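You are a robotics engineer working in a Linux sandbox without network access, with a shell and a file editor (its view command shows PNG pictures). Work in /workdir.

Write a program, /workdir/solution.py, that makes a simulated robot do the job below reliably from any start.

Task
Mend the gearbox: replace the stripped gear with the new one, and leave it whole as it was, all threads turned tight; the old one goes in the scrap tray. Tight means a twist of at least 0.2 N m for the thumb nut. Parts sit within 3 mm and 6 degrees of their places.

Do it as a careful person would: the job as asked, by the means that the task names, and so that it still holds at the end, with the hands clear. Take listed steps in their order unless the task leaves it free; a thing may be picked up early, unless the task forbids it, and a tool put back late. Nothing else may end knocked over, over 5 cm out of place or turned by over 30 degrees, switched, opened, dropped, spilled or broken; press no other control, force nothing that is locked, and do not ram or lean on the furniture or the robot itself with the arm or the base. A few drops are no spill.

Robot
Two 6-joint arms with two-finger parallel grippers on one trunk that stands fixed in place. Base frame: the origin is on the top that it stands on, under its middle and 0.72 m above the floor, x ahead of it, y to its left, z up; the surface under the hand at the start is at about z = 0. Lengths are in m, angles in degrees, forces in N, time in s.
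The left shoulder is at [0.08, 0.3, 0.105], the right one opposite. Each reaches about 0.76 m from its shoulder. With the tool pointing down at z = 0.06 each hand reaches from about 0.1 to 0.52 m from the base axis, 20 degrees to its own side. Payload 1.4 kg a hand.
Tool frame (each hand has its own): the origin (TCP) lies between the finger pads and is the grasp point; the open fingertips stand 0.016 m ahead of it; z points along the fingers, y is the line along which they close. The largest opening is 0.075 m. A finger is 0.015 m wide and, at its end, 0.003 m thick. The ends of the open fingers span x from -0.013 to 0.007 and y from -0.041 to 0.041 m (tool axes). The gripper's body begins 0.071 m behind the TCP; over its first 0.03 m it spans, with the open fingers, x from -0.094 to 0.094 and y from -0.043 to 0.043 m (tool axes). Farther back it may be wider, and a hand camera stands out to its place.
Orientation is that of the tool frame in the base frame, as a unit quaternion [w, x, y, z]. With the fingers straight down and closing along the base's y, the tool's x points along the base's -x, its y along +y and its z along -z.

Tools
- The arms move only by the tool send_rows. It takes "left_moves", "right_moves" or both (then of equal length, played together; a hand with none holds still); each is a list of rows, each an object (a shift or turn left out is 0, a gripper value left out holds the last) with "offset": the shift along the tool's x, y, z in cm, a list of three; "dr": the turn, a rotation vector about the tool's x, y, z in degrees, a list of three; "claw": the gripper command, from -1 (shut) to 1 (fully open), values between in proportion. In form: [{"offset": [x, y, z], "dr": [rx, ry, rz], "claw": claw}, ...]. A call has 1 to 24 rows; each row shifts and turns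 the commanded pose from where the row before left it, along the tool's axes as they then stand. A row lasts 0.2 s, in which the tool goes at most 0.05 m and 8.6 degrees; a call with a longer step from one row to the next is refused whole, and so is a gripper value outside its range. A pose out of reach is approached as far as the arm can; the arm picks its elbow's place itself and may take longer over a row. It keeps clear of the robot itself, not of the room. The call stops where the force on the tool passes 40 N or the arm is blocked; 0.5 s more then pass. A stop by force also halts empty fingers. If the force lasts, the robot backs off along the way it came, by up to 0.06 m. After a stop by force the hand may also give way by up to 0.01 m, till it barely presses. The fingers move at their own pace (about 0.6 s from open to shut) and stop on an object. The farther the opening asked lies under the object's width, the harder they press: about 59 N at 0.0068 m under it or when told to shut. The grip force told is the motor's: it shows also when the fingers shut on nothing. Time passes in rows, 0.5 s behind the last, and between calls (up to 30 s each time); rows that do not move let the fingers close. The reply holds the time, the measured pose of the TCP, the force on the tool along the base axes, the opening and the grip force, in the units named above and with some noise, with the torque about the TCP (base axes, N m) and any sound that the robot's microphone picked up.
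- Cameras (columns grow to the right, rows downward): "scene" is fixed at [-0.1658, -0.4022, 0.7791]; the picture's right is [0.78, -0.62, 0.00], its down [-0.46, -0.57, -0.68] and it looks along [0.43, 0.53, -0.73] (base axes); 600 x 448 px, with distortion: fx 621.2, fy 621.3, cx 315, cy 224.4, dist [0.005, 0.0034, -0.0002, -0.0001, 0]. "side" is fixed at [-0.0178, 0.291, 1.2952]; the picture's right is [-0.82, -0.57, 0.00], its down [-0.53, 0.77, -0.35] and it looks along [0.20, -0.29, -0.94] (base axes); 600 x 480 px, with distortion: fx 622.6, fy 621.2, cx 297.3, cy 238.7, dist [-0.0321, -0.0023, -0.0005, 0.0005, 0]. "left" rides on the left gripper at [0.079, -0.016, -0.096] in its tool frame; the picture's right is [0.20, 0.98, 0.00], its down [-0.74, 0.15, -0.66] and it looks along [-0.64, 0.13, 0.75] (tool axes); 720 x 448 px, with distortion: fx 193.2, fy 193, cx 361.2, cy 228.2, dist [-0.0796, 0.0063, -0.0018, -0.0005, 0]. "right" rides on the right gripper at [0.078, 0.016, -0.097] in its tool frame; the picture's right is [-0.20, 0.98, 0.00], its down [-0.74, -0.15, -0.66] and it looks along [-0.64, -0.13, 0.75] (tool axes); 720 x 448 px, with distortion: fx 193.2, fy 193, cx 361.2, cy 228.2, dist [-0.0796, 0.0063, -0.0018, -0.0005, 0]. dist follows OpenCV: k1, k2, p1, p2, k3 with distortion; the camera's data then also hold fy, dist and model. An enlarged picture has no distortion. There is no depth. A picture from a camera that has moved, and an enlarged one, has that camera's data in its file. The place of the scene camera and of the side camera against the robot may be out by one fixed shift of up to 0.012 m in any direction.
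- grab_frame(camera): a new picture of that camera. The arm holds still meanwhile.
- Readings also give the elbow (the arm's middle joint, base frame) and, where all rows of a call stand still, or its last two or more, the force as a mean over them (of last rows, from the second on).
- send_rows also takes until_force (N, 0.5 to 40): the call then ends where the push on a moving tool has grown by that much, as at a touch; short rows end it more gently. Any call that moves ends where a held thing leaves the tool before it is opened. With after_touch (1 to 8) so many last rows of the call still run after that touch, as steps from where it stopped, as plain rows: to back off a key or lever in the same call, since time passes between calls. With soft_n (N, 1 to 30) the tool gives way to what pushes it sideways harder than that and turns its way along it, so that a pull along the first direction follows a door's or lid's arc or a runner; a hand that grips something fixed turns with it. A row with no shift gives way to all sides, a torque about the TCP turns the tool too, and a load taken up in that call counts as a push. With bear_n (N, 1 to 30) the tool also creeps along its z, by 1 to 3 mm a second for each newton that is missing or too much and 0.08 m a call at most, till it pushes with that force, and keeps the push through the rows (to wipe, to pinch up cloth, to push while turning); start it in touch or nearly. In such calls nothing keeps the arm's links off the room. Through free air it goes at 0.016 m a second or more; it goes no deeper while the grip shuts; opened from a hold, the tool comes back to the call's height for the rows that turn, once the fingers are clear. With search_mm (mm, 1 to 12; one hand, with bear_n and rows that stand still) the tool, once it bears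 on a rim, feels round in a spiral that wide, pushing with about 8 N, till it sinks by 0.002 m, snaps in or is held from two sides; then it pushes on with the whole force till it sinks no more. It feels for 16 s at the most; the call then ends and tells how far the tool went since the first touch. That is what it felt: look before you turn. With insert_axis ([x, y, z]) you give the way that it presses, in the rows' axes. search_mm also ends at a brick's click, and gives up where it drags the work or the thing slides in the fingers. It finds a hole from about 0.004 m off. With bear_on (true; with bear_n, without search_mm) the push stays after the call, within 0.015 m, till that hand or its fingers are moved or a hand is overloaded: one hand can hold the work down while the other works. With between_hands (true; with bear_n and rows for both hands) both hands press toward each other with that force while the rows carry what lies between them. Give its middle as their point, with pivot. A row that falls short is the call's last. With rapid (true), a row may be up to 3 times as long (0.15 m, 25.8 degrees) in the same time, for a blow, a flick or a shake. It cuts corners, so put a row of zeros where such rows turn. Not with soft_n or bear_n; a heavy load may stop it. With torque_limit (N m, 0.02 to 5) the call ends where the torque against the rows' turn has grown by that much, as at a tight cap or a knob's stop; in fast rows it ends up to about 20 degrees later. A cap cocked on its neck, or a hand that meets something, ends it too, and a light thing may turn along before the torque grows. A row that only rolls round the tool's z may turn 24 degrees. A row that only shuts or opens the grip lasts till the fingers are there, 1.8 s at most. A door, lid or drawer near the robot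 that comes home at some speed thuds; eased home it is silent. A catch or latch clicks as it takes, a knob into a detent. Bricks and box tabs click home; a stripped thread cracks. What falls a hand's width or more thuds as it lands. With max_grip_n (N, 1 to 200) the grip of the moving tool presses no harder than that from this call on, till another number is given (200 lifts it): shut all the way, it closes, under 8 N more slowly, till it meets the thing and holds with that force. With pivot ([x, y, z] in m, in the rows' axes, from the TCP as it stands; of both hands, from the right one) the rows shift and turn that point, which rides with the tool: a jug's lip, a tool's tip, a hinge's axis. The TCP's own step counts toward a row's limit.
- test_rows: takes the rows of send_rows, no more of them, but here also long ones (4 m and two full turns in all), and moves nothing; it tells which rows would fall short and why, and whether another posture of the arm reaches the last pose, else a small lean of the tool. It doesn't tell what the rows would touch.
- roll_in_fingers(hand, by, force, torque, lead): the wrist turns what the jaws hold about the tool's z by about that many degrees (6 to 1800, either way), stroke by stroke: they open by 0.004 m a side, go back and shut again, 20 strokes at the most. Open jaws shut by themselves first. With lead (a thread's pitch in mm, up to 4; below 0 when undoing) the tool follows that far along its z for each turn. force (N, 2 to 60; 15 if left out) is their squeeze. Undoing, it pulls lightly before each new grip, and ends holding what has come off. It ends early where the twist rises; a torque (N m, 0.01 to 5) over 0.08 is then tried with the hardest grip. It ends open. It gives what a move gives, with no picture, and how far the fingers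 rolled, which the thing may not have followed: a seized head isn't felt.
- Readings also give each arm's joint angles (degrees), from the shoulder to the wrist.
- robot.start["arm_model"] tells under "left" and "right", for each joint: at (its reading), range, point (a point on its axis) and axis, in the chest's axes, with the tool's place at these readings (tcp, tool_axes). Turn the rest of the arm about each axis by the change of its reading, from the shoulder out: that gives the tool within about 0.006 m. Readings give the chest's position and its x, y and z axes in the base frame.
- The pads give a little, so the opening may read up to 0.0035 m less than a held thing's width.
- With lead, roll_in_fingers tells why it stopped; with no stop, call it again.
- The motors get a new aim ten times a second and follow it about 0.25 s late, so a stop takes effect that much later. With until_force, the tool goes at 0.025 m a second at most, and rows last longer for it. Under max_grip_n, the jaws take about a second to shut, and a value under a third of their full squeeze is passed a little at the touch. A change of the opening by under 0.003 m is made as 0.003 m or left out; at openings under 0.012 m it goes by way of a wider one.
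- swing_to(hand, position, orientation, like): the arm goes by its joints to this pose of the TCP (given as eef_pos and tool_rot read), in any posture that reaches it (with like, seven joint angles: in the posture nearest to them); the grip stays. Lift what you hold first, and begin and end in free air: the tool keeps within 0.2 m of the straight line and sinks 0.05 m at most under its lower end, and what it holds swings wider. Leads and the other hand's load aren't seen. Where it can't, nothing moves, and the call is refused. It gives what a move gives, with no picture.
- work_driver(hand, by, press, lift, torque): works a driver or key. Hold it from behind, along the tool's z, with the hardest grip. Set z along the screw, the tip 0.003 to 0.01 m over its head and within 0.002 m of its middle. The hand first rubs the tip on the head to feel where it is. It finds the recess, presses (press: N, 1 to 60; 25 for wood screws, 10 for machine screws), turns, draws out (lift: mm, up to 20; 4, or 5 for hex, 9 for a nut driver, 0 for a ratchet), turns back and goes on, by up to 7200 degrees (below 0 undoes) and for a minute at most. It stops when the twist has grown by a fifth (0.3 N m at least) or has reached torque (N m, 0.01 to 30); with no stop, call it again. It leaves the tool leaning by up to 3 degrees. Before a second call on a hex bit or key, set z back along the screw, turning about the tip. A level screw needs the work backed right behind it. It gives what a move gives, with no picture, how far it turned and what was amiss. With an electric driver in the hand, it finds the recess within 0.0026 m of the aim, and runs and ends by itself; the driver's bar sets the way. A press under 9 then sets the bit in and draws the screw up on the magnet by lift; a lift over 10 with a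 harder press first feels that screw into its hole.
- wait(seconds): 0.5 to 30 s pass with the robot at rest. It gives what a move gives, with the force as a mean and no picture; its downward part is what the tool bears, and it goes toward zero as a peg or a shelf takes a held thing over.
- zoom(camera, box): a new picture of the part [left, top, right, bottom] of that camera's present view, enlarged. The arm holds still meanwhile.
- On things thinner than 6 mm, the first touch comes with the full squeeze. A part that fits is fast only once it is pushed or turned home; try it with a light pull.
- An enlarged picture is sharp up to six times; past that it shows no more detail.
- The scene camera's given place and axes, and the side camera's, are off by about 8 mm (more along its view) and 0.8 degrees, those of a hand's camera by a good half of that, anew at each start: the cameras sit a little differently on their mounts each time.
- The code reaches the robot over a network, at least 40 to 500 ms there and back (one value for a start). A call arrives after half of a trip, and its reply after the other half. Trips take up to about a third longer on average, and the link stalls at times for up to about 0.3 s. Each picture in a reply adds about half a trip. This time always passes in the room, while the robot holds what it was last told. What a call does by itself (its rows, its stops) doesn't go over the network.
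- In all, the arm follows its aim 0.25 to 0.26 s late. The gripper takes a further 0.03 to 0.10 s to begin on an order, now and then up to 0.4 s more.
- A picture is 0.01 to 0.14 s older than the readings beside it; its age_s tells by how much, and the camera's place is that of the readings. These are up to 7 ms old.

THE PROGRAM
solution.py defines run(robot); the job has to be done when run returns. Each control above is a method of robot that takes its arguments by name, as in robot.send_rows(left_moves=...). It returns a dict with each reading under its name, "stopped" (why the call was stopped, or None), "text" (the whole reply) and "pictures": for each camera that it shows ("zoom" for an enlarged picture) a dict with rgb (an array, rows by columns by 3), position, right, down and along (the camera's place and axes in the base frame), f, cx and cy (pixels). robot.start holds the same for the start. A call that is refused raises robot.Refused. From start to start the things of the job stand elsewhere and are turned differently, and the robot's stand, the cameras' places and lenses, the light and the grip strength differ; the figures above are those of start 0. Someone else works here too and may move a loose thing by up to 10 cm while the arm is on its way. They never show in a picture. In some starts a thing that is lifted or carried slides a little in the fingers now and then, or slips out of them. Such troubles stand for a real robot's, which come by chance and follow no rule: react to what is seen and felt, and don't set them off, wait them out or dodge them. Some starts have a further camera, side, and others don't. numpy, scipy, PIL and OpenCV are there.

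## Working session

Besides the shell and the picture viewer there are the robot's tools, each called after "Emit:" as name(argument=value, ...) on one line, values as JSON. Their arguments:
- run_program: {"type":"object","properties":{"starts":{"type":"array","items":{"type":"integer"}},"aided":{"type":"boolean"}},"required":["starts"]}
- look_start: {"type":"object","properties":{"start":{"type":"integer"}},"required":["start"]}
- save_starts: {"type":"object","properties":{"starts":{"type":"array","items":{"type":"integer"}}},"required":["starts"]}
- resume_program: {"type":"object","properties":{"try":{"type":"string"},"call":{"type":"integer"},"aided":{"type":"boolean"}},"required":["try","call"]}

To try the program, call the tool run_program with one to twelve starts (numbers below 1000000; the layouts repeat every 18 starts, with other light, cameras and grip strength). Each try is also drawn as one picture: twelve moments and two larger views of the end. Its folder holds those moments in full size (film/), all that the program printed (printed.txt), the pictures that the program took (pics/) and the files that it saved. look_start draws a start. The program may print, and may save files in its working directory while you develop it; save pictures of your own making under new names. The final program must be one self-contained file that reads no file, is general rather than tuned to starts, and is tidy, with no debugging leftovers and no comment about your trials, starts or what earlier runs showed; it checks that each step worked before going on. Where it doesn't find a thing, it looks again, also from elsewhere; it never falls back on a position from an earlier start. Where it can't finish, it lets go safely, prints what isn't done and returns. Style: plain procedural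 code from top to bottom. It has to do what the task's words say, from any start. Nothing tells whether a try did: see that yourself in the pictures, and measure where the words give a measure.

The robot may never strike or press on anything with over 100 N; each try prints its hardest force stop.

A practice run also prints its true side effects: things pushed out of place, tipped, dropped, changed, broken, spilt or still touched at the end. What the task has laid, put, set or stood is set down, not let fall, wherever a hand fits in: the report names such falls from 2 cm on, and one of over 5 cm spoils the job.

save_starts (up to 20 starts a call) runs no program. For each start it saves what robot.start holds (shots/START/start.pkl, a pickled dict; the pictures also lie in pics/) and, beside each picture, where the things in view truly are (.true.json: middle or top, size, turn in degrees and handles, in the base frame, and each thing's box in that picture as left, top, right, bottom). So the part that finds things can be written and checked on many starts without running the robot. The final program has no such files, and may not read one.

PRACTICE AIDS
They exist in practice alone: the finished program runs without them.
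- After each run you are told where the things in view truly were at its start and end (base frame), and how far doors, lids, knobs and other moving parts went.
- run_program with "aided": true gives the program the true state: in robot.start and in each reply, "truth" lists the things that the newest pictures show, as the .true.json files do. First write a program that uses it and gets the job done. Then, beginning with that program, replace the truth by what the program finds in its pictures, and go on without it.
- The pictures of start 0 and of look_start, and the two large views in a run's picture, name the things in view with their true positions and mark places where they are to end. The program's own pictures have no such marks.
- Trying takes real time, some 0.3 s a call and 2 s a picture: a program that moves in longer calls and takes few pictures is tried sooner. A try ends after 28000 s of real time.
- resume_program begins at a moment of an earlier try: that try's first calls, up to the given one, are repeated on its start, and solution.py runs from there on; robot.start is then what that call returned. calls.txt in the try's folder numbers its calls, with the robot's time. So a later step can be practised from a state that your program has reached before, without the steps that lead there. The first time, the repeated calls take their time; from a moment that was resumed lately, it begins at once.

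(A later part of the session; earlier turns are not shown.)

```bash
cd /workdir && cat src/g_work.py src/h_fit.py
```

```text
# ---------------------------------------------------------------- taking a part and setting it down

PITCH = .001
THREAD = .006


def sight(world, arm, name):
    part = world['parts'][name]
    if part['where'] == 'box':
        check_box(world, arm)
    elif not look_at_part(world, arm, name):
        part['where'] = 'lost'
        raise Setback('the %s is not where it was' % name)


def over_box(world):
    """The tool height at which the fingers pass over all that is on the gearbox."""
    return skin_of(box_shape(world))[:, 2].max() + .03


def reach_for(world, arm, name, grasp):
    """Brings the open fingers round the part."""
    part, kind = world['parts'][name], KINDS[name]
    planned = yaw_of(part_pose(world, name))

    def target(height):
        T = part_pose(world, name)
        return raised(T if name == 'cover' else shift(*T[:3, 3], planned), height) @ grasp

    above = kind['height'] - kind['tip'] + .015
    take_turn(world, arm)
    travel(world, arm, target(above), kind['width'] + .018, over_box(world) * (part['where'] == 'box'), halt=True)
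    for height, tolerance in ((above, .003), (0, .0015)):
        if height == 0:
            go(world, arm, target(0), pace=.05)
        for _ in range(4):
            sight(world, arm, name)
            miss = np.linalg.norm(target(height)[:3, 3] - tool_pose(arm)[:3, 3])
            say('reach', name, height, untwist(inv(target(height)) @ tool_pose(arm)) * UNIT)
            if miss > tolerance:
                go(world, arm, target(height), pace=.08 if height else .05)
            if miss < 2 * tolerance:
                break


def grip(world, arm, name):
    """Shuts the fingers on the part."""
    set_jaws(world, arm, 0)
    if abs(arm['opening'] + .001 - KINDS[name]['width']) > .003:
        say('grip', arm['opening'])
        set_jaws(world, arm, KINDS[name]['width'] + .016)
        world['parts'][name].update(T=part_pose(world, name), where='lost')
        raise Setback('the fingers have not closed on the %s' % name)


def now_held(world, arm, name):
    part = world['parts'][name]
    part['in hand'] = inv(tool_pose(arm)) @ part_pose(world, name)
    part['where'], arm['holds'] = 'hand', name


def check_hand(world, arm):
    if not look_in_hand(world, arm):
        raise Setback('the %s is not seen in the fingers' % arm['holds'])


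def swing_round(world, arm, name, start, end, climb=0., force=0., step=7 * DEG, **options):
    """Turns the tool about the nut's axis."""
    sync(world, arm)
    shares = np.linspace(0, 1, 2 + int(abs(end - start) / step))
    goals = [raised(over_nut(world, name, start + (end - start) * share), climb * share) for share in shares]
    q = inverse(arm, goals, margin=DEG / 2)[0]
    return play(world, arm, commands_for(arm, q - force * forward(arm, q)[1][:, 2] / STIFFNESS), **options)


def tool_yaw(arm):
    away = tool_pose(arm)[:2, 3] - arm['point'][0, :2]
    bearing = np.arctan2(away[1], away[0])
    return bearing + wrap(yaw_of(tool_pose(arm) @ inv(pointing_down(0, 0, 0))) - bearing)


def reach_for_nut(world, arm, name, yaw):
    reach_for(world, arm, name, inv(part_pose(world, name)) @ over_nut(world, name, yaw))


def regrip_nut(world, arm, name, yaw):
    """Opens, swings round to yaw and takes the nut anew."""
    set_jaws(world, arm, .038)
    swing_round(world, arm, name, tool_yaw(arm), yaw, step=21 * DEG, rapid=True)
    box_may_have_moved(world, .001)
    if not look_at_seat(world, arm, name):
        check_box(world, arm)
    say('regrip', untwist(inv(over_nut(world, name, yaw)) @ tool_pose(arm)) * UNIT)
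    if np.linalg.norm(over_nut(world, name, yaw)[:3, 3] - tool_pose(arm)[:3, 3]) > .0015:
        go(world, arm, over_nut(world, name, yaw), pace=.05)
    grip(world, arm, name)


def unscrew(world, arm, name):
    """Turns the nut up its thread, and ends holding it free."""
    part = world['parts'][name]
    low, high = stroke_of(world, arm, name)
    say('stroke', low / DEG, high / DEG)
    reach_for_nut(world, arm, name, low)
    climb = PITCH * (high - low) / (2 * np.pi)
    for _ in range(int(2 * THREAD / climb)):
        regrip_nut(world, arm, name, low)
        swing_round(world, arm, name, low, high, climb)
        part['rise'] = min(THREAD, part['rise'] + climb)
        if part['rise'] > THREAD - .001:
            before = tool_pose(arm)
            now_held(world, arm, name)
            glide(world, arm, raised(aim_of(arm), .005), pace=.03)
            say('pull', (tool_pose(arm)[2, 3] - before[2, 3]) * 1000, arm['force'])
            if tool_pose(arm)[2, 3] - before[2, 3] > .003:
                return
            part['where'], arm['holds'] = 'box', None
            glide(world, arm, over_nut(world, name, high), pace=.03)
    raise Setback('the %s does not come off' % name)


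def take(world, arm, name, grasp):
    """Grips the part and lifts it clear."""
    part, kind = world['parts'][name], KINDS[name]
    from_box = part['where'] == 'box'
    if from_box and name in NUTS:
        unscrew(world, arm, name)
    else:
        reach_for(world, arm, name, grasp)
        grip(world, arm, name)
        now_held(world, arm, name)
    wanted = kind['entry'] + .008 if from_box else .02
    for _ in range(4):
        short = wanted - (tool_pose(arm) @ part['in hand'])[2, 3]
        if short < .005:
            break
        glide(world, arm, raised(aim_of(arm), min(short, .035) + .002), pace=.04)
        say('lifted', short * 1000, (wanted - (tool_pose(arm) @ part['in hand'])[2, 3]) * 1000, arm['force'], arm['opening'])
    box_may_have_moved(world, .001 * from_box)
    check_hand(world, arm)
    if from_box and kind['detail'] and not kind['free']:
        part['spin'] += yaw_of(inv(seat_pose(world, name)) @ tool_pose(arm) @ part['in hand'])


def carry_to(world, arm, goal, height):
    """Carries the held part to this height over goal; gives goal, turned as it suits the arm."""
    goal = plan_put(world, arm, goal)
    travel(world, arm, raised(goal, height) @ inv(world['parts'][arm['holds']]['in hand']))
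    return goal


def set_down(world, arm, goal):
    """Lowers the held part until it stands, and lets go of it."""
    name = arm['holds']
    part, kind = world['parts'][name], KINDS[name]
    goal = carry_to(world, arm, goal, .018)
    look_in_hand(world, arm)
    T = goal @ inv(part['in hand'])
    go(world, arm, raised(T, .008), pace=.05)
    for depth in (.003, .007, .011, .015):
        glide(world, arm, raised(T, -depth), pace=.025)
        say('down', depth, (tool_pose(arm)[2, 3] - T[2, 3]) * 1000, arm['force'])
        if tool_pose(arm)[2, 3] - (T[2, 3] - depth) > .0035:
            break
    T = tool_pose(arm)
    stands = T @ part['in hand']
    if stands[2, 3] > goal[2, 3] + .008:
        world['free'] &= np.linalg.norm(GRID - goal[:2, 3], axis=2) > .04
        raise Setback('something is under the %s' % name)
    glide(world, arm, T, pace=.05)
    part['where'], part['T'], arm['holds'] = 'table', shift(*stands[:3, 3], yaw_of(stands)), None
    set_jaws(world, arm, kind['width'] + .018)
    go(world, arm, raised(T, kind['height'] - kind['tip'] + .018), pace=.08)
    sight(world, arm, name)


def put_in_tray(world, arm):
    carry_to(world, arm, world['tray'], .05)
    seen = search(world, [take_view(world, arm)], 'tray', .55)
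    if seen and np.linalg.norm(seen[0][:2, 3] - world['tray'][:2, 3]) < .025:
        world['tray'] = seen[0]
        return set_down(world, arm, raised(world['tray'], .004))
    find_tray(world)
    raise Setback('the tray is not where it was')


# ---------------------------------------------------------------- fitting a part into the gearbox

def over_seat(world, arm, spin, height):
    """The tool pose that holds the part this high over its seat, turned by spin."""
    name = arm['holds']
    return seat_pose(world, name) @ shift(z=height, yaw=spin) @ inv(world['parts'][name]['in hand'])


def off_seat(world, arm):
    """The held part's pose against its seat."""
    name = arm['holds']
    return inv(seat_pose(world, name)) @ tool_pose(arm) @ world['parts'][name]['in hand']


def line_up(world, arm, spin, height):
    """Holds the part squarely over its seat. The cover hides the gearbox, which is first seen from beside it."""
    cover = arm['holds'] == 'cover'
    if cover:
        T = over_seat(world, arm, spin, height + .006)
        aside = box_pose(world)[:3, 1] * np.sign(box_pose(world)[:2, 1] @ (arm['point'][0, :2] - T[:2, 3]))
        travel(world, arm, shift(*.04 * aside) @ T)
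        check_box(world, arm)
    travel(world, arm, over_seat(world, arm, spin, height + .003))
    check_hand(world, arm)
    for attempt in range(6):
        look_at_box(world, arm, widen=False) if cover else check_box(world, arm)
        miss = untwist(shift(yaw=-spin) @ off_seat(world, arm))
        say('line up', arm['holds'], miss * UNIT)
        if np.linalg.norm(miss[:2]) < .0008 and np.linalg.norm(miss[3:]) < (.5 if cover else 1.2) * DEG or attempt == 5:
            return
        settle(world, arm, over_seat(world, arm, spin, height))


def bear_down(world, arm, spins, force, tremor=0.):
    """Pushes the held part down where it is, while turning it through these spins."""
    sync(world, arm)
    height = off_seat(world, arm)[2, 3]
    route = pushing(arm, [over_seat(world, arm, spin, height) for spin in spins], force)
    if tremor:
        route = route + quiver(tremor, len(route) - 1)
    play(world, arm, route, lead=not tremor)
    say('bear', np.max(force), untwist(off_seat(world, arm)) * UNIT, arm['force'])


def lower_to(world, arm, spin, end):
    """Lowers the held part step by step; gives the height over its seat at which it stopped."""
    for _ in range(12):
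        aim = max(end, off_seat(world, arm)[2, 3] - .01)
        glide(world, arm, over_seat(world, arm, spin, aim), pace=.02)
        height = off_seat(world, arm)[2, 3]
        say('lower', aim * 1000, untwist(shift(yaw=-spin) @ off_seat(world, arm)) * UNIT, arm['force'])
        if aim == end or height - aim > .004:
            break
    return height


def feel_for_mesh(world, arm, spin, swing):
    """Lifts the part off what it rests on, sets it down turned by swing and turns it back under a light push."""
    height = off_seat(world, arm)[2, 3]
    glide(world, arm, over_seat(world, arm, spin, height + .003), over_seat(world, arm, spin + swing, height + .003),
          over_seat(world, arm, spin + swing, height - .004), pace=.025)
    bear_down(world, arm, spin + swing * np.linspace(1, 0, 10), 4., .3 * DEG)


def slide_on(world, arm, spin, end=0.):
    """Brings the held part over its pin or into its hole, and down to the height end."""
    name = arm['holds']
    entry = KINDS[name]['entry'] - KINDS[name]['seat'][2, 3]
    near = end + (.004 if name in SNAPPING else .002)
    for _ in range(4):
        line_up(world, arm, spin, entry + .005)
        height = lower_to(world, arm, spin, end - .003)
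        for swing in np.array([8, -16, 23, -11, 15, -8]) * DEG:
            if height < near or height > entry - .002:
                break
            if name == 'cover' or height < near + .002:
                bear_down(world, arm, [spin] * 10, 6., .5 * DEG)
            else:
                feel_for_mesh(world, arm, spin, swing)
            height = lower_to(world, arm, spin, end - .003)
        if height < near:
            return
        glide(world, arm, over_seat(world, arm, spin, entry + .006), pace=.03)
    raise Setback('the %s does not go on' % name)


def press_home(world, arm, spin):
    """Pushes ever harder till the part snaps in; tells whether that was heard."""
    world['heard'], force = '', 2
    while force < 30 and 'snap' not in world['heard']:
        bear_down(world, arm, [spin] * 6, np.linspace(force, force + 4, 6))
        force += 4
    bear_down(world, arm, [spin] * 4, np.linspace(force, 2, 4))
    return 'snap' in world['heard']


def let_go(world, arm, rise=0.):
    name = arm['holds']
    glide(world, arm, tool_pose(arm), pace=.05)
    world['parts'][name].update(where='box', rise=rise)
    arm['holds'] = None
    set_jaws(world, arm, KINDS[name]['width'] + .012)


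def check_seat(world, arm, name):
    """Draws the open fingers off the part, and marks it as home if it is seen down on its seat."""
    part, kind = world['parts'][name], KINDS[name]
    set_jaws(world, arm, kind['width'] + .016)
    go(world, arm, raised(aim_of(arm), kind['height'] - kind['tip'] + .014), pace=.06)
    box_may_have_moved(world, .001)
    if not look_at_seat(world, arm, name):
        part.update(T=part_pose(world, name), where='lost')
        raise Setback('the %s is not seen on its seat' % name)
    part['home'] = part['rise'] < .0018
    part['rise'] *= not part['home']


def screw_down(world, arm, name):
    """Runs the nut down its thread in long strokes, then tightens it in short ones that feel the twist."""
    part = world['parts'][name]
    low, high = stroke_of(world, arm, name)
    say('stroke', low / DEG, high / DEG)
    idle, twists, yaw = [.07], [], low
    for _ in range(60 + int(50 / (high - low))):
        if yaw - low < 16 * DEG:
            regrip_nut(world, arm, name, high)
            yaw, box_yaw = high, world['state'][26]
        free = 2 * np.pi * (part['rise'] - .0006) / PITCH
        snug = bool(twists) and max(twists[-2:]) > .1
        step = min(yaw - low, max(free, 3 * DEG if snug else 14 * DEG))
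        sink = PITCH * step / (2 * np.pi)
        stopped = False
        if step > 15 * DEG:
            swing_round(world, arm, name, yaw, yaw - DEG, force=3.)
            stopped = swing_round(world, arm, name, yaw - DEG, yaw - step, -sink, 3., torque_limit=.3)
            idle += [] if stopped else [arm['torque'][2]]
        else:
            swing_round(world, arm, name, yaw, yaw - step, -sink, 3.)
            twists.append(arm['torque'][2] - np.median(idle))
        say('turned', step / DEG, (tool_yaw(arm) - yaw + step) / DEG, arm['torque'][2], stopped, twists[-1:])
        part['rise'] -= sink
        yaw = low if stopped else yaw - step
        if snug and step < 4 * DEG:
            box_may_have_moved(world, .002)
            dragged = not look_at_box(world, arm) or abs(wrap(world['state'][26] - box_yaw)) > 2.5 * DEG
            if np.mean(twists[-2:]) > (.26 if dragged else .38) or len(twists) > 7 and np.median(twists[-8:]) > .28:
                glide(world, arm, tool_pose(arm))
                return
            if dragged:
                break
    raise Setback('the %s is not tight' % name)


def put_in_box(world, arm):
    name = arm['holds']
    if name in NUTS:
        start = over_nut(world, name, stroke_of(world, arm, name)[1])
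        slide_on(world, arm, yaw_of(inv(seat_pose(world, name)) @ start @ world['parts'][name]['in hand']), THREAD)
        let_go(world, arm, THREAD - .0005)
        screw_down(world, arm, name)
        return check_seat(world, arm, name)
    spin = yaw_of(inv(seat_pose(world, name)) @ plan_put(world, arm, seat_pose(world, name)))
    slide_on(world, arm, spin)
    if name in SNAPPING:
        if not press_home(world, arm, spin):
            check_box(world, arm)
            check_hand(world, arm)
            if off_seat(world, arm)[2, 3] > .001:
                raise Setback('the %s does not snap in' % name)
    else:
        bear_down(world, arm, [spin] * 8, 5., .3 * DEG)
    world['parts'][name]['spin'] += spin
    let_go(world, arm)
    check_seat(world, arm, name)


def read_shaft(world, arm):
    """Sets the spool's turn to that of the output shaft's flats."""
    part = world['parts']['spool']
    take_turn(world, arm)
    away = seat_pose(world, 'spool')[:2, 3] - arm['point'][0, :2]
    for swivel in (0, .6, -.6):
        T = pointing_down(*seat_pose(world, 'spool')[:2, 3], over_box(world), np.arctan2(away[1], away[0]) + swivel)
        travel(world, arm, T, .06)
        check_box(world, arm)
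        flats = shaft_turn(world, arm)
        say('shaft', flats, part['spin'])
        if flats is not None:
            part['spin'] += wrap(flats - part['spin'], 60 * DEG)
            return
```

```bash
cd /workdir && cat src/j_main.py src/c_parts.py src/b_shapes.py; cat dev/debug.py dev/full.py build.sh
```

```text
# ---------------------------------------------------------------- the job

STRIP = ('spool', 'motor', 'collar') + NUTS + ('cover', 'spacer', 'blue gear')
BUILD = ('new gear', 'blue gear', 'spacer', 'cover') + NUTS + ('collar', 'motor', 'spool')
STEPS = [(name, 'table') for name in STRIP] + [('stripped gear', 'tray')] + [(name, 'box') for name in BUILD]


def has_arrived(world, name, place):
    part = world['parts'][name]
    if place == 'box':
        return part['home']
    if place == 'tray' and part['where'] == 'table':
        return (np.abs(apply(inv(world['tray']), part['T'][:3, 3])[:2]) < [.045, .025]).all()
    return part['where'] == 'table'


def park(world, name, onward=None):
    cost, arm, grasp, spot = plan_parking(world, name, onward)
    if cost > 2 * HOPELESS:
        raise Unfinished('no hand can take the %s to a free place' % name)
    say('PARK', name, arm['hand'], cost, spot[:2, 3] * 1000, tilt_of(grasp @ inv(pointing_down(0, 0, 0))) / DEG)
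    take(world, arm, name, grasp)
    set_down(world, arm, spot)


def advance(world, name, place):
    """One move of a part toward its place; where no arm can do it alone, it goes by way of the table."""
    part = world['parts'][name]
    if place == 'table':
        return park(world, name)
    goal = seat_pose(world, name) if place == 'box' else raised(world['tray'], .004)
    cost, arm, grasp = plan_move(world, name, part_pose(world, name), goal)
    say('MOVE', name, place, arm['hand'], cost, tilt_of(grasp @ inv(pointing_down(0, 0, 0))) / DEG)
    if cost > HOPELESS or cost > 22 and name not in NUTS and plan_parking(world, name, goal)[0] < cost:
        return park(world, name, goal)
    if name in NUTS and part['where'] == 'box':
        reach_for_nut(world, arm, name, stroke_of(world, arm, name)[1])
        screw_down(world, arm, name)
        return check_seat(world, arm, name)
    if name == 'spool':
        read_shaft(world, arm)
    take(world, arm, name, grasp)
    put_in_box(world, arm) if place == 'box' else put_in_tray(world, arm)


def back_off(world):
    """Lifts each hand straight up, an empty one with its fingers open."""
    for arm in world['arms'].values():
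        T = tool_pose(arm)
        if T[2, 3] < .16:
            if not arm['holds']:
                set_jaws(world, arm, min(.075, arm['opening'] + .012))
            height = np.clip(T[2, 3] + .05, 0, .16)
            lost_aim(arm)
            glide(world, arm, raised(T, height - T[2, 3]), pace=.05)


def empty_hands(world):
    """Stands whatever a hand holds on a free place of the table."""
    for arm in world['arms'].values():
        name = arm['holds']
        if name:
            part = world['parts'][name]
            part['T'] = tool_pose(arm) @ part['in hand']
            spots = [(cost + end_costs(world, arm, name, plan_put(world, arm, T), [inv(part['in hand'])])[0], T)
                     for cost, T in free_spots(world, name, [arm['hand']])]
            if not spots:
                raise Unfinished('there is no free place for the %s' % name)
            set_down(world, arm, min(spots, key=lambda spot: spot[0])[1])


def bring(world, name, place):
    """Works on one part until it is in its place, taking stock after each setback."""
    trouble = None
    for _ in range(10):
        try:
            if trouble:
                back_off(world)
            if world['gearbox'] == 'lost':
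                find_box(world)
            empty_hands(world)
            if world['parts'][name]['where'] == 'lost':
                find_part(world, name)
            if has_arrived(world, name, place):
                return
            advance(world, name, place)
            trouble = None
        except Setback as setback:
            trouble = setback
            say('SETBACK', setback)
    raise Unfinished(trouble or 'the %s does not stay in its place' % name)


def keep_room_for_cover(world):
    bare = dict(world, parts={name: part for name, part in world['parts'].items() if name not in STRIP[:5]})
    world['kept for cover'] = plan_parking(bare, 'cover')[3]


def withdraw(world):
    """Leaves both hands empty, open and clear of the work."""
    for action in (back_off, empty_hands):
        try:
            action(world)
        except (Setback, Unfinished) as trouble:
            print('While letting go:', trouble)
    for arm in world['arms'].values():
        try:
            travel(world, arm, rest_pose(arm), None if arm['holds'] else .075, .17)
        except Setback as trouble:
            print('While withdrawing:', trouble)


def run(robot):
    world = new_world(robot)
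    steps = list(STEPS)
    try:
        survey(world)
        if world['parts']['new gear']['where'] == 'lost':
            find_part(world, 'new gear')
        keep_room_for_cover(world)
        while steps:
            bring(world, *steps[0])
            if steps.pop(0)[0] == 'cover':
                world['kept for cover'] = None
        print('The gearbox is mended, and the stripped gear lies in the scrap tray.')
    except (Setback, Unfinished, robot.Refused) as trouble:
        print('Stopped: %s. Not done: %s.' % (trouble, ', '.join('%s to the %s' % step for step in steps)))
    withdraw(world)


# ---------------------------------------------------------------- the parts
# The gearbox's x axis runs from the motor to the spool; each part's origin is the middle of its foot.

X_NUT, X_MOTOR, X_BLUE, X_GREEN, X_RED = 112., -67., -24.5, 18., 60.5


def toothed(profile, count, z, step):
    """An outline that repeats a profile of (angle in degrees, radius) count times."""
    corners = [[r * np.cos(a), r * np.sin(a), z] for k in range(count)
               for a, r in ((angle * DEG + 2 * np.pi * k / count, r) for angle, r in profile)]
    return line(corners, step, True)


BASE = [frame(129.6, 39.6, 14.3), slab(130, 40, 0, 14),
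        ring(27.6, 23.1, X_RED, 72), drum(27.3, 14, 22.4, X_RED), flank(8.8, 26, 53, X_RED),
        drum(8.9, 22, 55, X_RED), drum(7.3, 55, 74.5, X_RED), drum(5.8, 75, 93, X_RED),
        ring(8, 24.2, X_BLUE, 24), drum(8, 14, 24, X_BLUE)]
for x_pin in (-X_NUT, X_NUT):
    BASE += [flank(8, 16, 54, x_pin), ring(7.9, 56.7, x_pin, 32), ring(4.2, 56.7, x_pin, 24),
             ring(2, 76.7, x_pin, 16), drum(7.9, 14, 56, x_pin), drum(2.7, 56, 76, x_pin)]
for x_pin in (X_BLUE, X_GREEN):
    BASE += [ring(3, 63.7, x_pin, 20), ring(4.1, 62.1, x_pin, 24), flank(4, 26, 60, x_pin),
             drum(4, 14, 62.4, x_pin)]
SHAFT_HEX = [line(circle(4.2, 94.5, count=6), 1., True), line(circle(6.3, 92, count=6), 1., True)]
SHAFT_HEX += [line([corner, corner + [0, 0, 14]], 1.5) for corner in circle(6.3, 77, count=6)]

COVER = [frame(127.8, 23.7, 7.4, cut=4.6), frame(127.9, 24.1, 0.9, cut=4.6), slab(128, 24, 0.4, 7.2),
         frame(23.5, 23.5, 14.1, X_MOTOR, 3), frame(23.4, 23.4, 7.4, X_MOTOR, 3),
         slab(22.6, 22.6, 7, 13.8, X_MOTOR), ring(8.7, 7.5, X_RED, 32),
         ring(5.5, 7.5, X_BLUE, 24), ring(5.5, 7.5, X_GREEN, 24)]
SPOOL = [ring(21, 25.7, count=64), ring(21.1, 18.6), ring(21.1, 0.6), drum(21, 19, 25.4), drum(21, 0.5, 3.5),
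         drum(17, 3.5, 19)]
SPOOL_HEX = [line(circle(6.8, 25.7, count=6), 1., True)]
MOTOR = [ring(16.6, 93.1), flank(17.1, 50, 91), ring(17.1, 85.8), ring(17.1, 75.1), ring(17.1, 57.4),
         drum(16.6, 47, 92.8), drum(17, 47, 92), slab(18.7, 18.7, 29, 46.5), drum(14, 0, 29)]
MOTOR_BLOCK = [frame(18.2, 18.2, 47.5, cut=2)]
COLLAR = [ring(11.9, 10), ring(11.8, 0.7), ring(8.4, 10.5), flank(11.8, 1.5, 9), drum(11.9, 0.8, 9.9)]
SPACER = [ring(8.1, 9.7), ring(8.1, 0.4), ring(5.3, 10.3, count=32), flank(8, 1.5, 9), drum(7.9, 0.7, 10.2)]
NUT = [ring(3.4, 14.5, count=24), drum(12.2, 3, 13.9)]
NUT_LOBES = [toothed(((0, 13.6), (7, 12.4), (15.5, 12.4)), 16, 14.5, 1.2)]
GEAR = [ring(9, 30.8), ring(5.3, 31.4, count=32), flank(8.8, 21, 30), ring(27.6, 19.3, count=120),
        drum(8.9, 19, 30.8), drum(27.3, 10, 18.8), drum(14, 0, 10)]

TRAY = np.vstack([frame(75, 55, z, step=8.)['points'] for z in (10, 30)])
LEAFLET = np.array([[x, y, z] for z in np.linspace(0, .265, 19) for x in np.linspace(-.21, .21, 22)
                    for y in ([.4 * z, .193 - .33 * z] if abs(x) > .2 else [.4 * z])])


def part_kind(body, detail, period, seat, entry, width, tip, height, radius, free=True):
    """detail: edges that repeat every period degrees; seat: x and z in the gearbox; entry: height of its
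    foot when it comes clear; width and tip: where it is gripped; free: any turn about z will do."""
    return {'body': body, 'detail': detail, 'period': period * DEG, 'seat': shift(seat[0] * MM, 0, seat[1] * MM),
            'entry': entry * MM, 'width': width * MM, 'tip': tip * MM, 'height': height * MM,
            'radius': radius * MM, 'free': free}


KINDS = {
    'spool': part_kind(SPOOL, SPOOL_HEX, 60, (X_RED, 75), 94.5, 42, 9, 26, 21, False),
    'motor': part_kind(MOTOR, MOTOR_BLOCK, 90, (X_MOTOR, 34), 70, 34, 58, 96, 27, False),
    'collar': part_kind(COLLAR, [], 360, (X_RED, 63), 94.5, 24, 3, 10, 12),
    'nut by the motor': part_kind(NUT, NUT_LOBES, 22.5, (-X_NUT, 63), 77, 27.5, 8, 14, 14),
    'nut by the spool': part_kind(NUT, NUT_LOBES, 22.5, (X_NUT, 63), 77, 27.5, 5, 14, 14),
    'cover': part_kind(COVER, [], 360, (0, 56), 94.5, 48, 1, 14, 130, False),
    'spacer': part_kind(SPACER, [], 360, (X_GREEN, 45), 64, 16, 3, 10, 8),
    'blue gear': part_kind(GEAR, [], 360, (X_BLUE, 24), 64, 18, 23, 31, 32),
    'stripped gear': part_kind(GEAR, [], 360, (X_GREEN, 14), 64, 18, 23, 31, 32),
    'new gear': part_kind(GEAR, [], 360, (X_GREEN, 14), 64, 18, 23, 31, 32),
}
NUTS = ('nut by the motor', 'nut by the spool')
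SNAPPING = ('motor', 'spool')


def seated(shape, seat):
    """A part's shape in the gearbox's frame."""
    move = seat[:3, 3]
    moved = []
    for feature in shape:
        feature = dict(feature)
        for key in ('points', 'skin'):
            if key in feature:
                feature[key] = feature[key] + move
        if 'flank' in feature:
            feature['flank'] = feature['flank'] + [0, move[2], move[2], move[0]]
        if 'planes' in feature:
            planes = feature['planes']
            feature['planes'] = np.c_[planes[:, :3], planes[:, 3] - planes[:, :3] @ move]
        moved.append(feature)
    return moved


def skin_of(shape):
    return np.vstack([feature['skin'] for feature in shape if 'skin' in feature])


# ---------------------------------------------------------------- shapes
# A shape is a list of features: edges (points and directions), cylinder flanks and convex solids.

def circle(r, z, x=0., count=24, phase=0.):
    angle = phase + np.arange(count) * 2 * np.pi / count
    return np.c_[x + r * np.cos(angle), r * np.sin(angle), np.full(count, z)]


def line(corners, step=2., closed=False):
    corners = np.asarray(corners, float)
    if closed:
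        corners = np.vstack([corners, corners[:1]])
    points, directions = [], []
    for a, b in zip(corners[:-1], corners[1:]):
        length = np.linalg.norm(b - a)
        count = max(1, round(length / step))
        points.append(a + (b - a) * ((np.arange(count) + .5) / count)[:, None])
        directions.append(np.tile((b - a) / length, (count, 1)))
    return {'points': np.vstack(points) * MM, 'directions': np.vstack(directions)}


def ring(r, z, x=0., count=48):
    points = circle(r, z, count=count)
    return {'points': (points + [x, 0, 0]) * MM, 'directions': np.cross([0, 0, 1], points) / r}


def frame(a, b, z, x=0., cut=0., step=2.):
    edge = line([[a, b, z], [-a, b, z], [-a, -b, z], [a, -b, z]], step, True)
    keep = (np.abs(edge['points'][:, :2]) < np.array([a - cut, b - cut]) * MM).any(1)
    return {'points': edge['points'][keep] + [x * MM, 0, 0], 'directions': edge['directions'][keep]}


def flank(r, z0, z1, x=0.):
    return {'flank': np.array([r, z0, z1, x]) * MM}


def solid(corners):
    corners = np.asarray(corners, float) * MM
    return {'planes': np.unique(ConvexHull(corners).equations.round(7), axis=0)}


def drum(r, z0, z1, x=0.):
    feature = solid(np.vstack([circle(r - .15, z0 + .15, x), circle(r - .15, z1 - .15, x)]))
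    levels = np.linspace(z0, z1, 2 + int((z1 - z0) / 10))
    feature['skin'] = np.vstack([circle(r, z, x, int(6 + r)) for z in levels]) * MM
    return feature


def slab(a, b, z0, z1, x=0.):
    feature = solid([[x + i * (a - .15), j * (b - .15), z]
                     for i in (-1, 1) for j in (-1, 1) for z in (z0 + .15, z1 - .15)])
    feature['skin'] = frame(a, b, z1, x, step=6.)['points']
    return feature


def on_finger(side, opening, points):
    return [[x, side * (opening / 2 / MM + y), z] for x, y, z in points]


def finger_shape(opening):
    """The edges of the finger ends that the hand camera sees."""
    outline = (((-2.5, 0, 16), (5.5, 0, 16)), ((7, .5, 15.2), (7, 2.2, 15.2)), ((-5, 0, 14.3), (-25, 0, -7.5)),
               ((7, 2.95, 13.5), (7, 7.6, -12)), ((7.3, 9.3, -17), (7.7, 19.5, -41.7)))
    core = [(x, y, z) for z, back, thick in ((15, -3, 2), (-12, -28, 7)) for x in (back, 6.6) for y in (.3, thick)]
    shape = []
    for side in (-1, 1):
        shape += [line(on_finger(side, opening, edge), .5 if edge[0][2] > 15 else 1.5) for edge in outline]
        shape.append(solid(on_finger(side, opening, core)))
    return shape


def hand_shape(opening, grow=0.):
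    """Solids of the fingers and of the gripper's body."""
    shape = [slab(52, 60, -230, -71, -42)]
    for side in (-1, 1):
        for levels in (((16 + grow, -4, 3), (-13, -30, 8)), ((-13, -30, 8), (-71, -82, 32))):
            corners = [(x, y, z) for z, back, thick in levels
                       for x in (back - grow, 7.5 + grow) for y in (-grow, thick + grow)]
            shape.append(solid(on_finger(side, opening, corners)))
    return shape


# ======== development hooks
import pickle, time, os
from PIL import Image
np.set_printoptions(precision=2, suppress=True, linewidth=200)
UNIT = np.array([1000] * 3 + [1 / DEG] * 3)
DBG = {'n': 0, 'log': [], 'time': 0, 'pics': 0, 'text': ''}


def say(*a):
    with open('trace.txt', 'a') as f:
        print('[%d %.0fs]' % (DBG['n'], DBG['time']), *a, file=f)


def spy(robot, first=0):
    DBG['n'] = first

    class Spy:
        Refused = robot.Refused
        start = robot.start

        def __getattr__(self, name):
            def method(**k):
                DBG['n'] += 1
                try:
                    r = getattr(robot, name)(**k)
                except robot.Refused as e:
                    say('REFUSED', name, e)
                    raise
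                DBG['time'] = r.get('time', DBG['time'])
                DBG['text'] = r['text']
                extra = [l for l in r['text'].split('\n') if not l.startswith((' ', 'time', 'left_', 'right_', 'chest', 'taken', 'left joints', 'right joints'))]
                if r['stopped'] or any(extra) and name not in ('zoom', 'grab_frame'):
                    say(name, (r['stopped'] or '')[:110], '|'.join(extra)[:300])
                for p in r.get('pictures', {}).values():
                    p['n'] = DBG['n']
                    p['file'] = 'p%04d.png' % DBG['n']
                    Image.fromarray(p['rgb']).save(p['file'], compress_level=1)
                DBG['log'].append({'n': DBG['n'], 'call': name, 'args': k, 'reply': {a: b for a, b in r.items() if a not in ('pictures', 'text')}})
                return r
            return method
    return Spy()


def lean(pic):
    return {k: v for k, v in pic.items() if k not in ('rgb', 'tones', 'grain', 'colours')}


_find_shape = find_shape


def find_shape(pic, shape, guesses, others, spread, span):
    import sys
    fit = _find_shape(pic, shape, guesses, others, spread, span)
    f = sys._getframe(1)
    who = f.f_code.co_name
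    if who == 'fit_part':
        who = f.f_back.f_code.co_name + ':' + f.f_locals['name']
    w = DBG.get('world')
    if 'n' in pic:
        say('  fit', who, 'p%d' % pic['n'], 'share %.2f good %d' % (fit['share'], fit['good']), untwist(inv(guesses[0]) @ fit['T']) * UNIT)
        DBG['log'].append({'n': DBG['n'], 'fit': who, 'shape': [f for f in shape], 'pic': lean(pic), 'T': fit['T'], 'guess': guesses[0], 'share': fit['share'], 'info': fit['info'],
                           'inbox': [n for n, p in w['parts'].items() if p['where'] == 'box'] if w else [],
                           'arms': {h: {k: (v.copy() if hasattr(v, 'copy') else v) for k, v in a.items() if k in ('q', 'offset', 'mount', 'opening', 'holds', 'sent')} for h, a in w['arms'].items()} if w else {},
                           'inhand': {n: p['in hand'].copy() for n, p in w['parts'].items() if p['where'] == 'hand'} if w else {},
                           'box': box_pose(w) if w else None})
    return fit


def checkpoint(world, tag=''):
    say('CHECKPOINT', tag)
    pickle.dump({k: v for k, v in world.items() if k != 'robot'}, open('ck%d.pkl' % DBG['n'], 'wb'))


def restore(robot, folder, n):
    world = pickle.load(open('/workdir/runs/%s/ck%d.pkl' % (folder, n), 'rb'))
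    world['robot'] = spy(robot, n)
    DBG['world'] = world
    for a in world['arms'].values(): a.setdefault('lead', np.zeros(6))
    return world


def snap(world, point, half=.07, camera='scene'):
    p = world['first'][camera]
    c = apply(inv(camera_pose(p)), point)
    u = project(p, c)
    h = half * p['f'] / c[2]
    world['robot'].zoom(camera=camera, box=[int(u[0] - h), int(u[1] - h * .75), int(u[0] + h), int(u[1] + h * .75)])
    say('  snap', camera)


def dump():
    pickle.dump(DBG['log'], open('log.pkl', 'wb'))


_bring, _run, _new_world = bring, run, new_world


def bring(world, name, place):
    say('=====', name, place)
    checkpoint(world, '%s %s' % (name, place))
    _bring(world, name, place)


def new_world(robot):
    DBG['world'] = _new_world(robot)
    return DBG['world']


def run(robot):
    try:
        _run(spy(robot))
    except Exception:
        import traceback; say(traceback.format_exc())
    finally:
        dump()
#!/bin/bash
# build.sh [dev files...]
cd /workdir; cat src/*.py "$@" > solution.py; python3 -m py_compile solution.py
```

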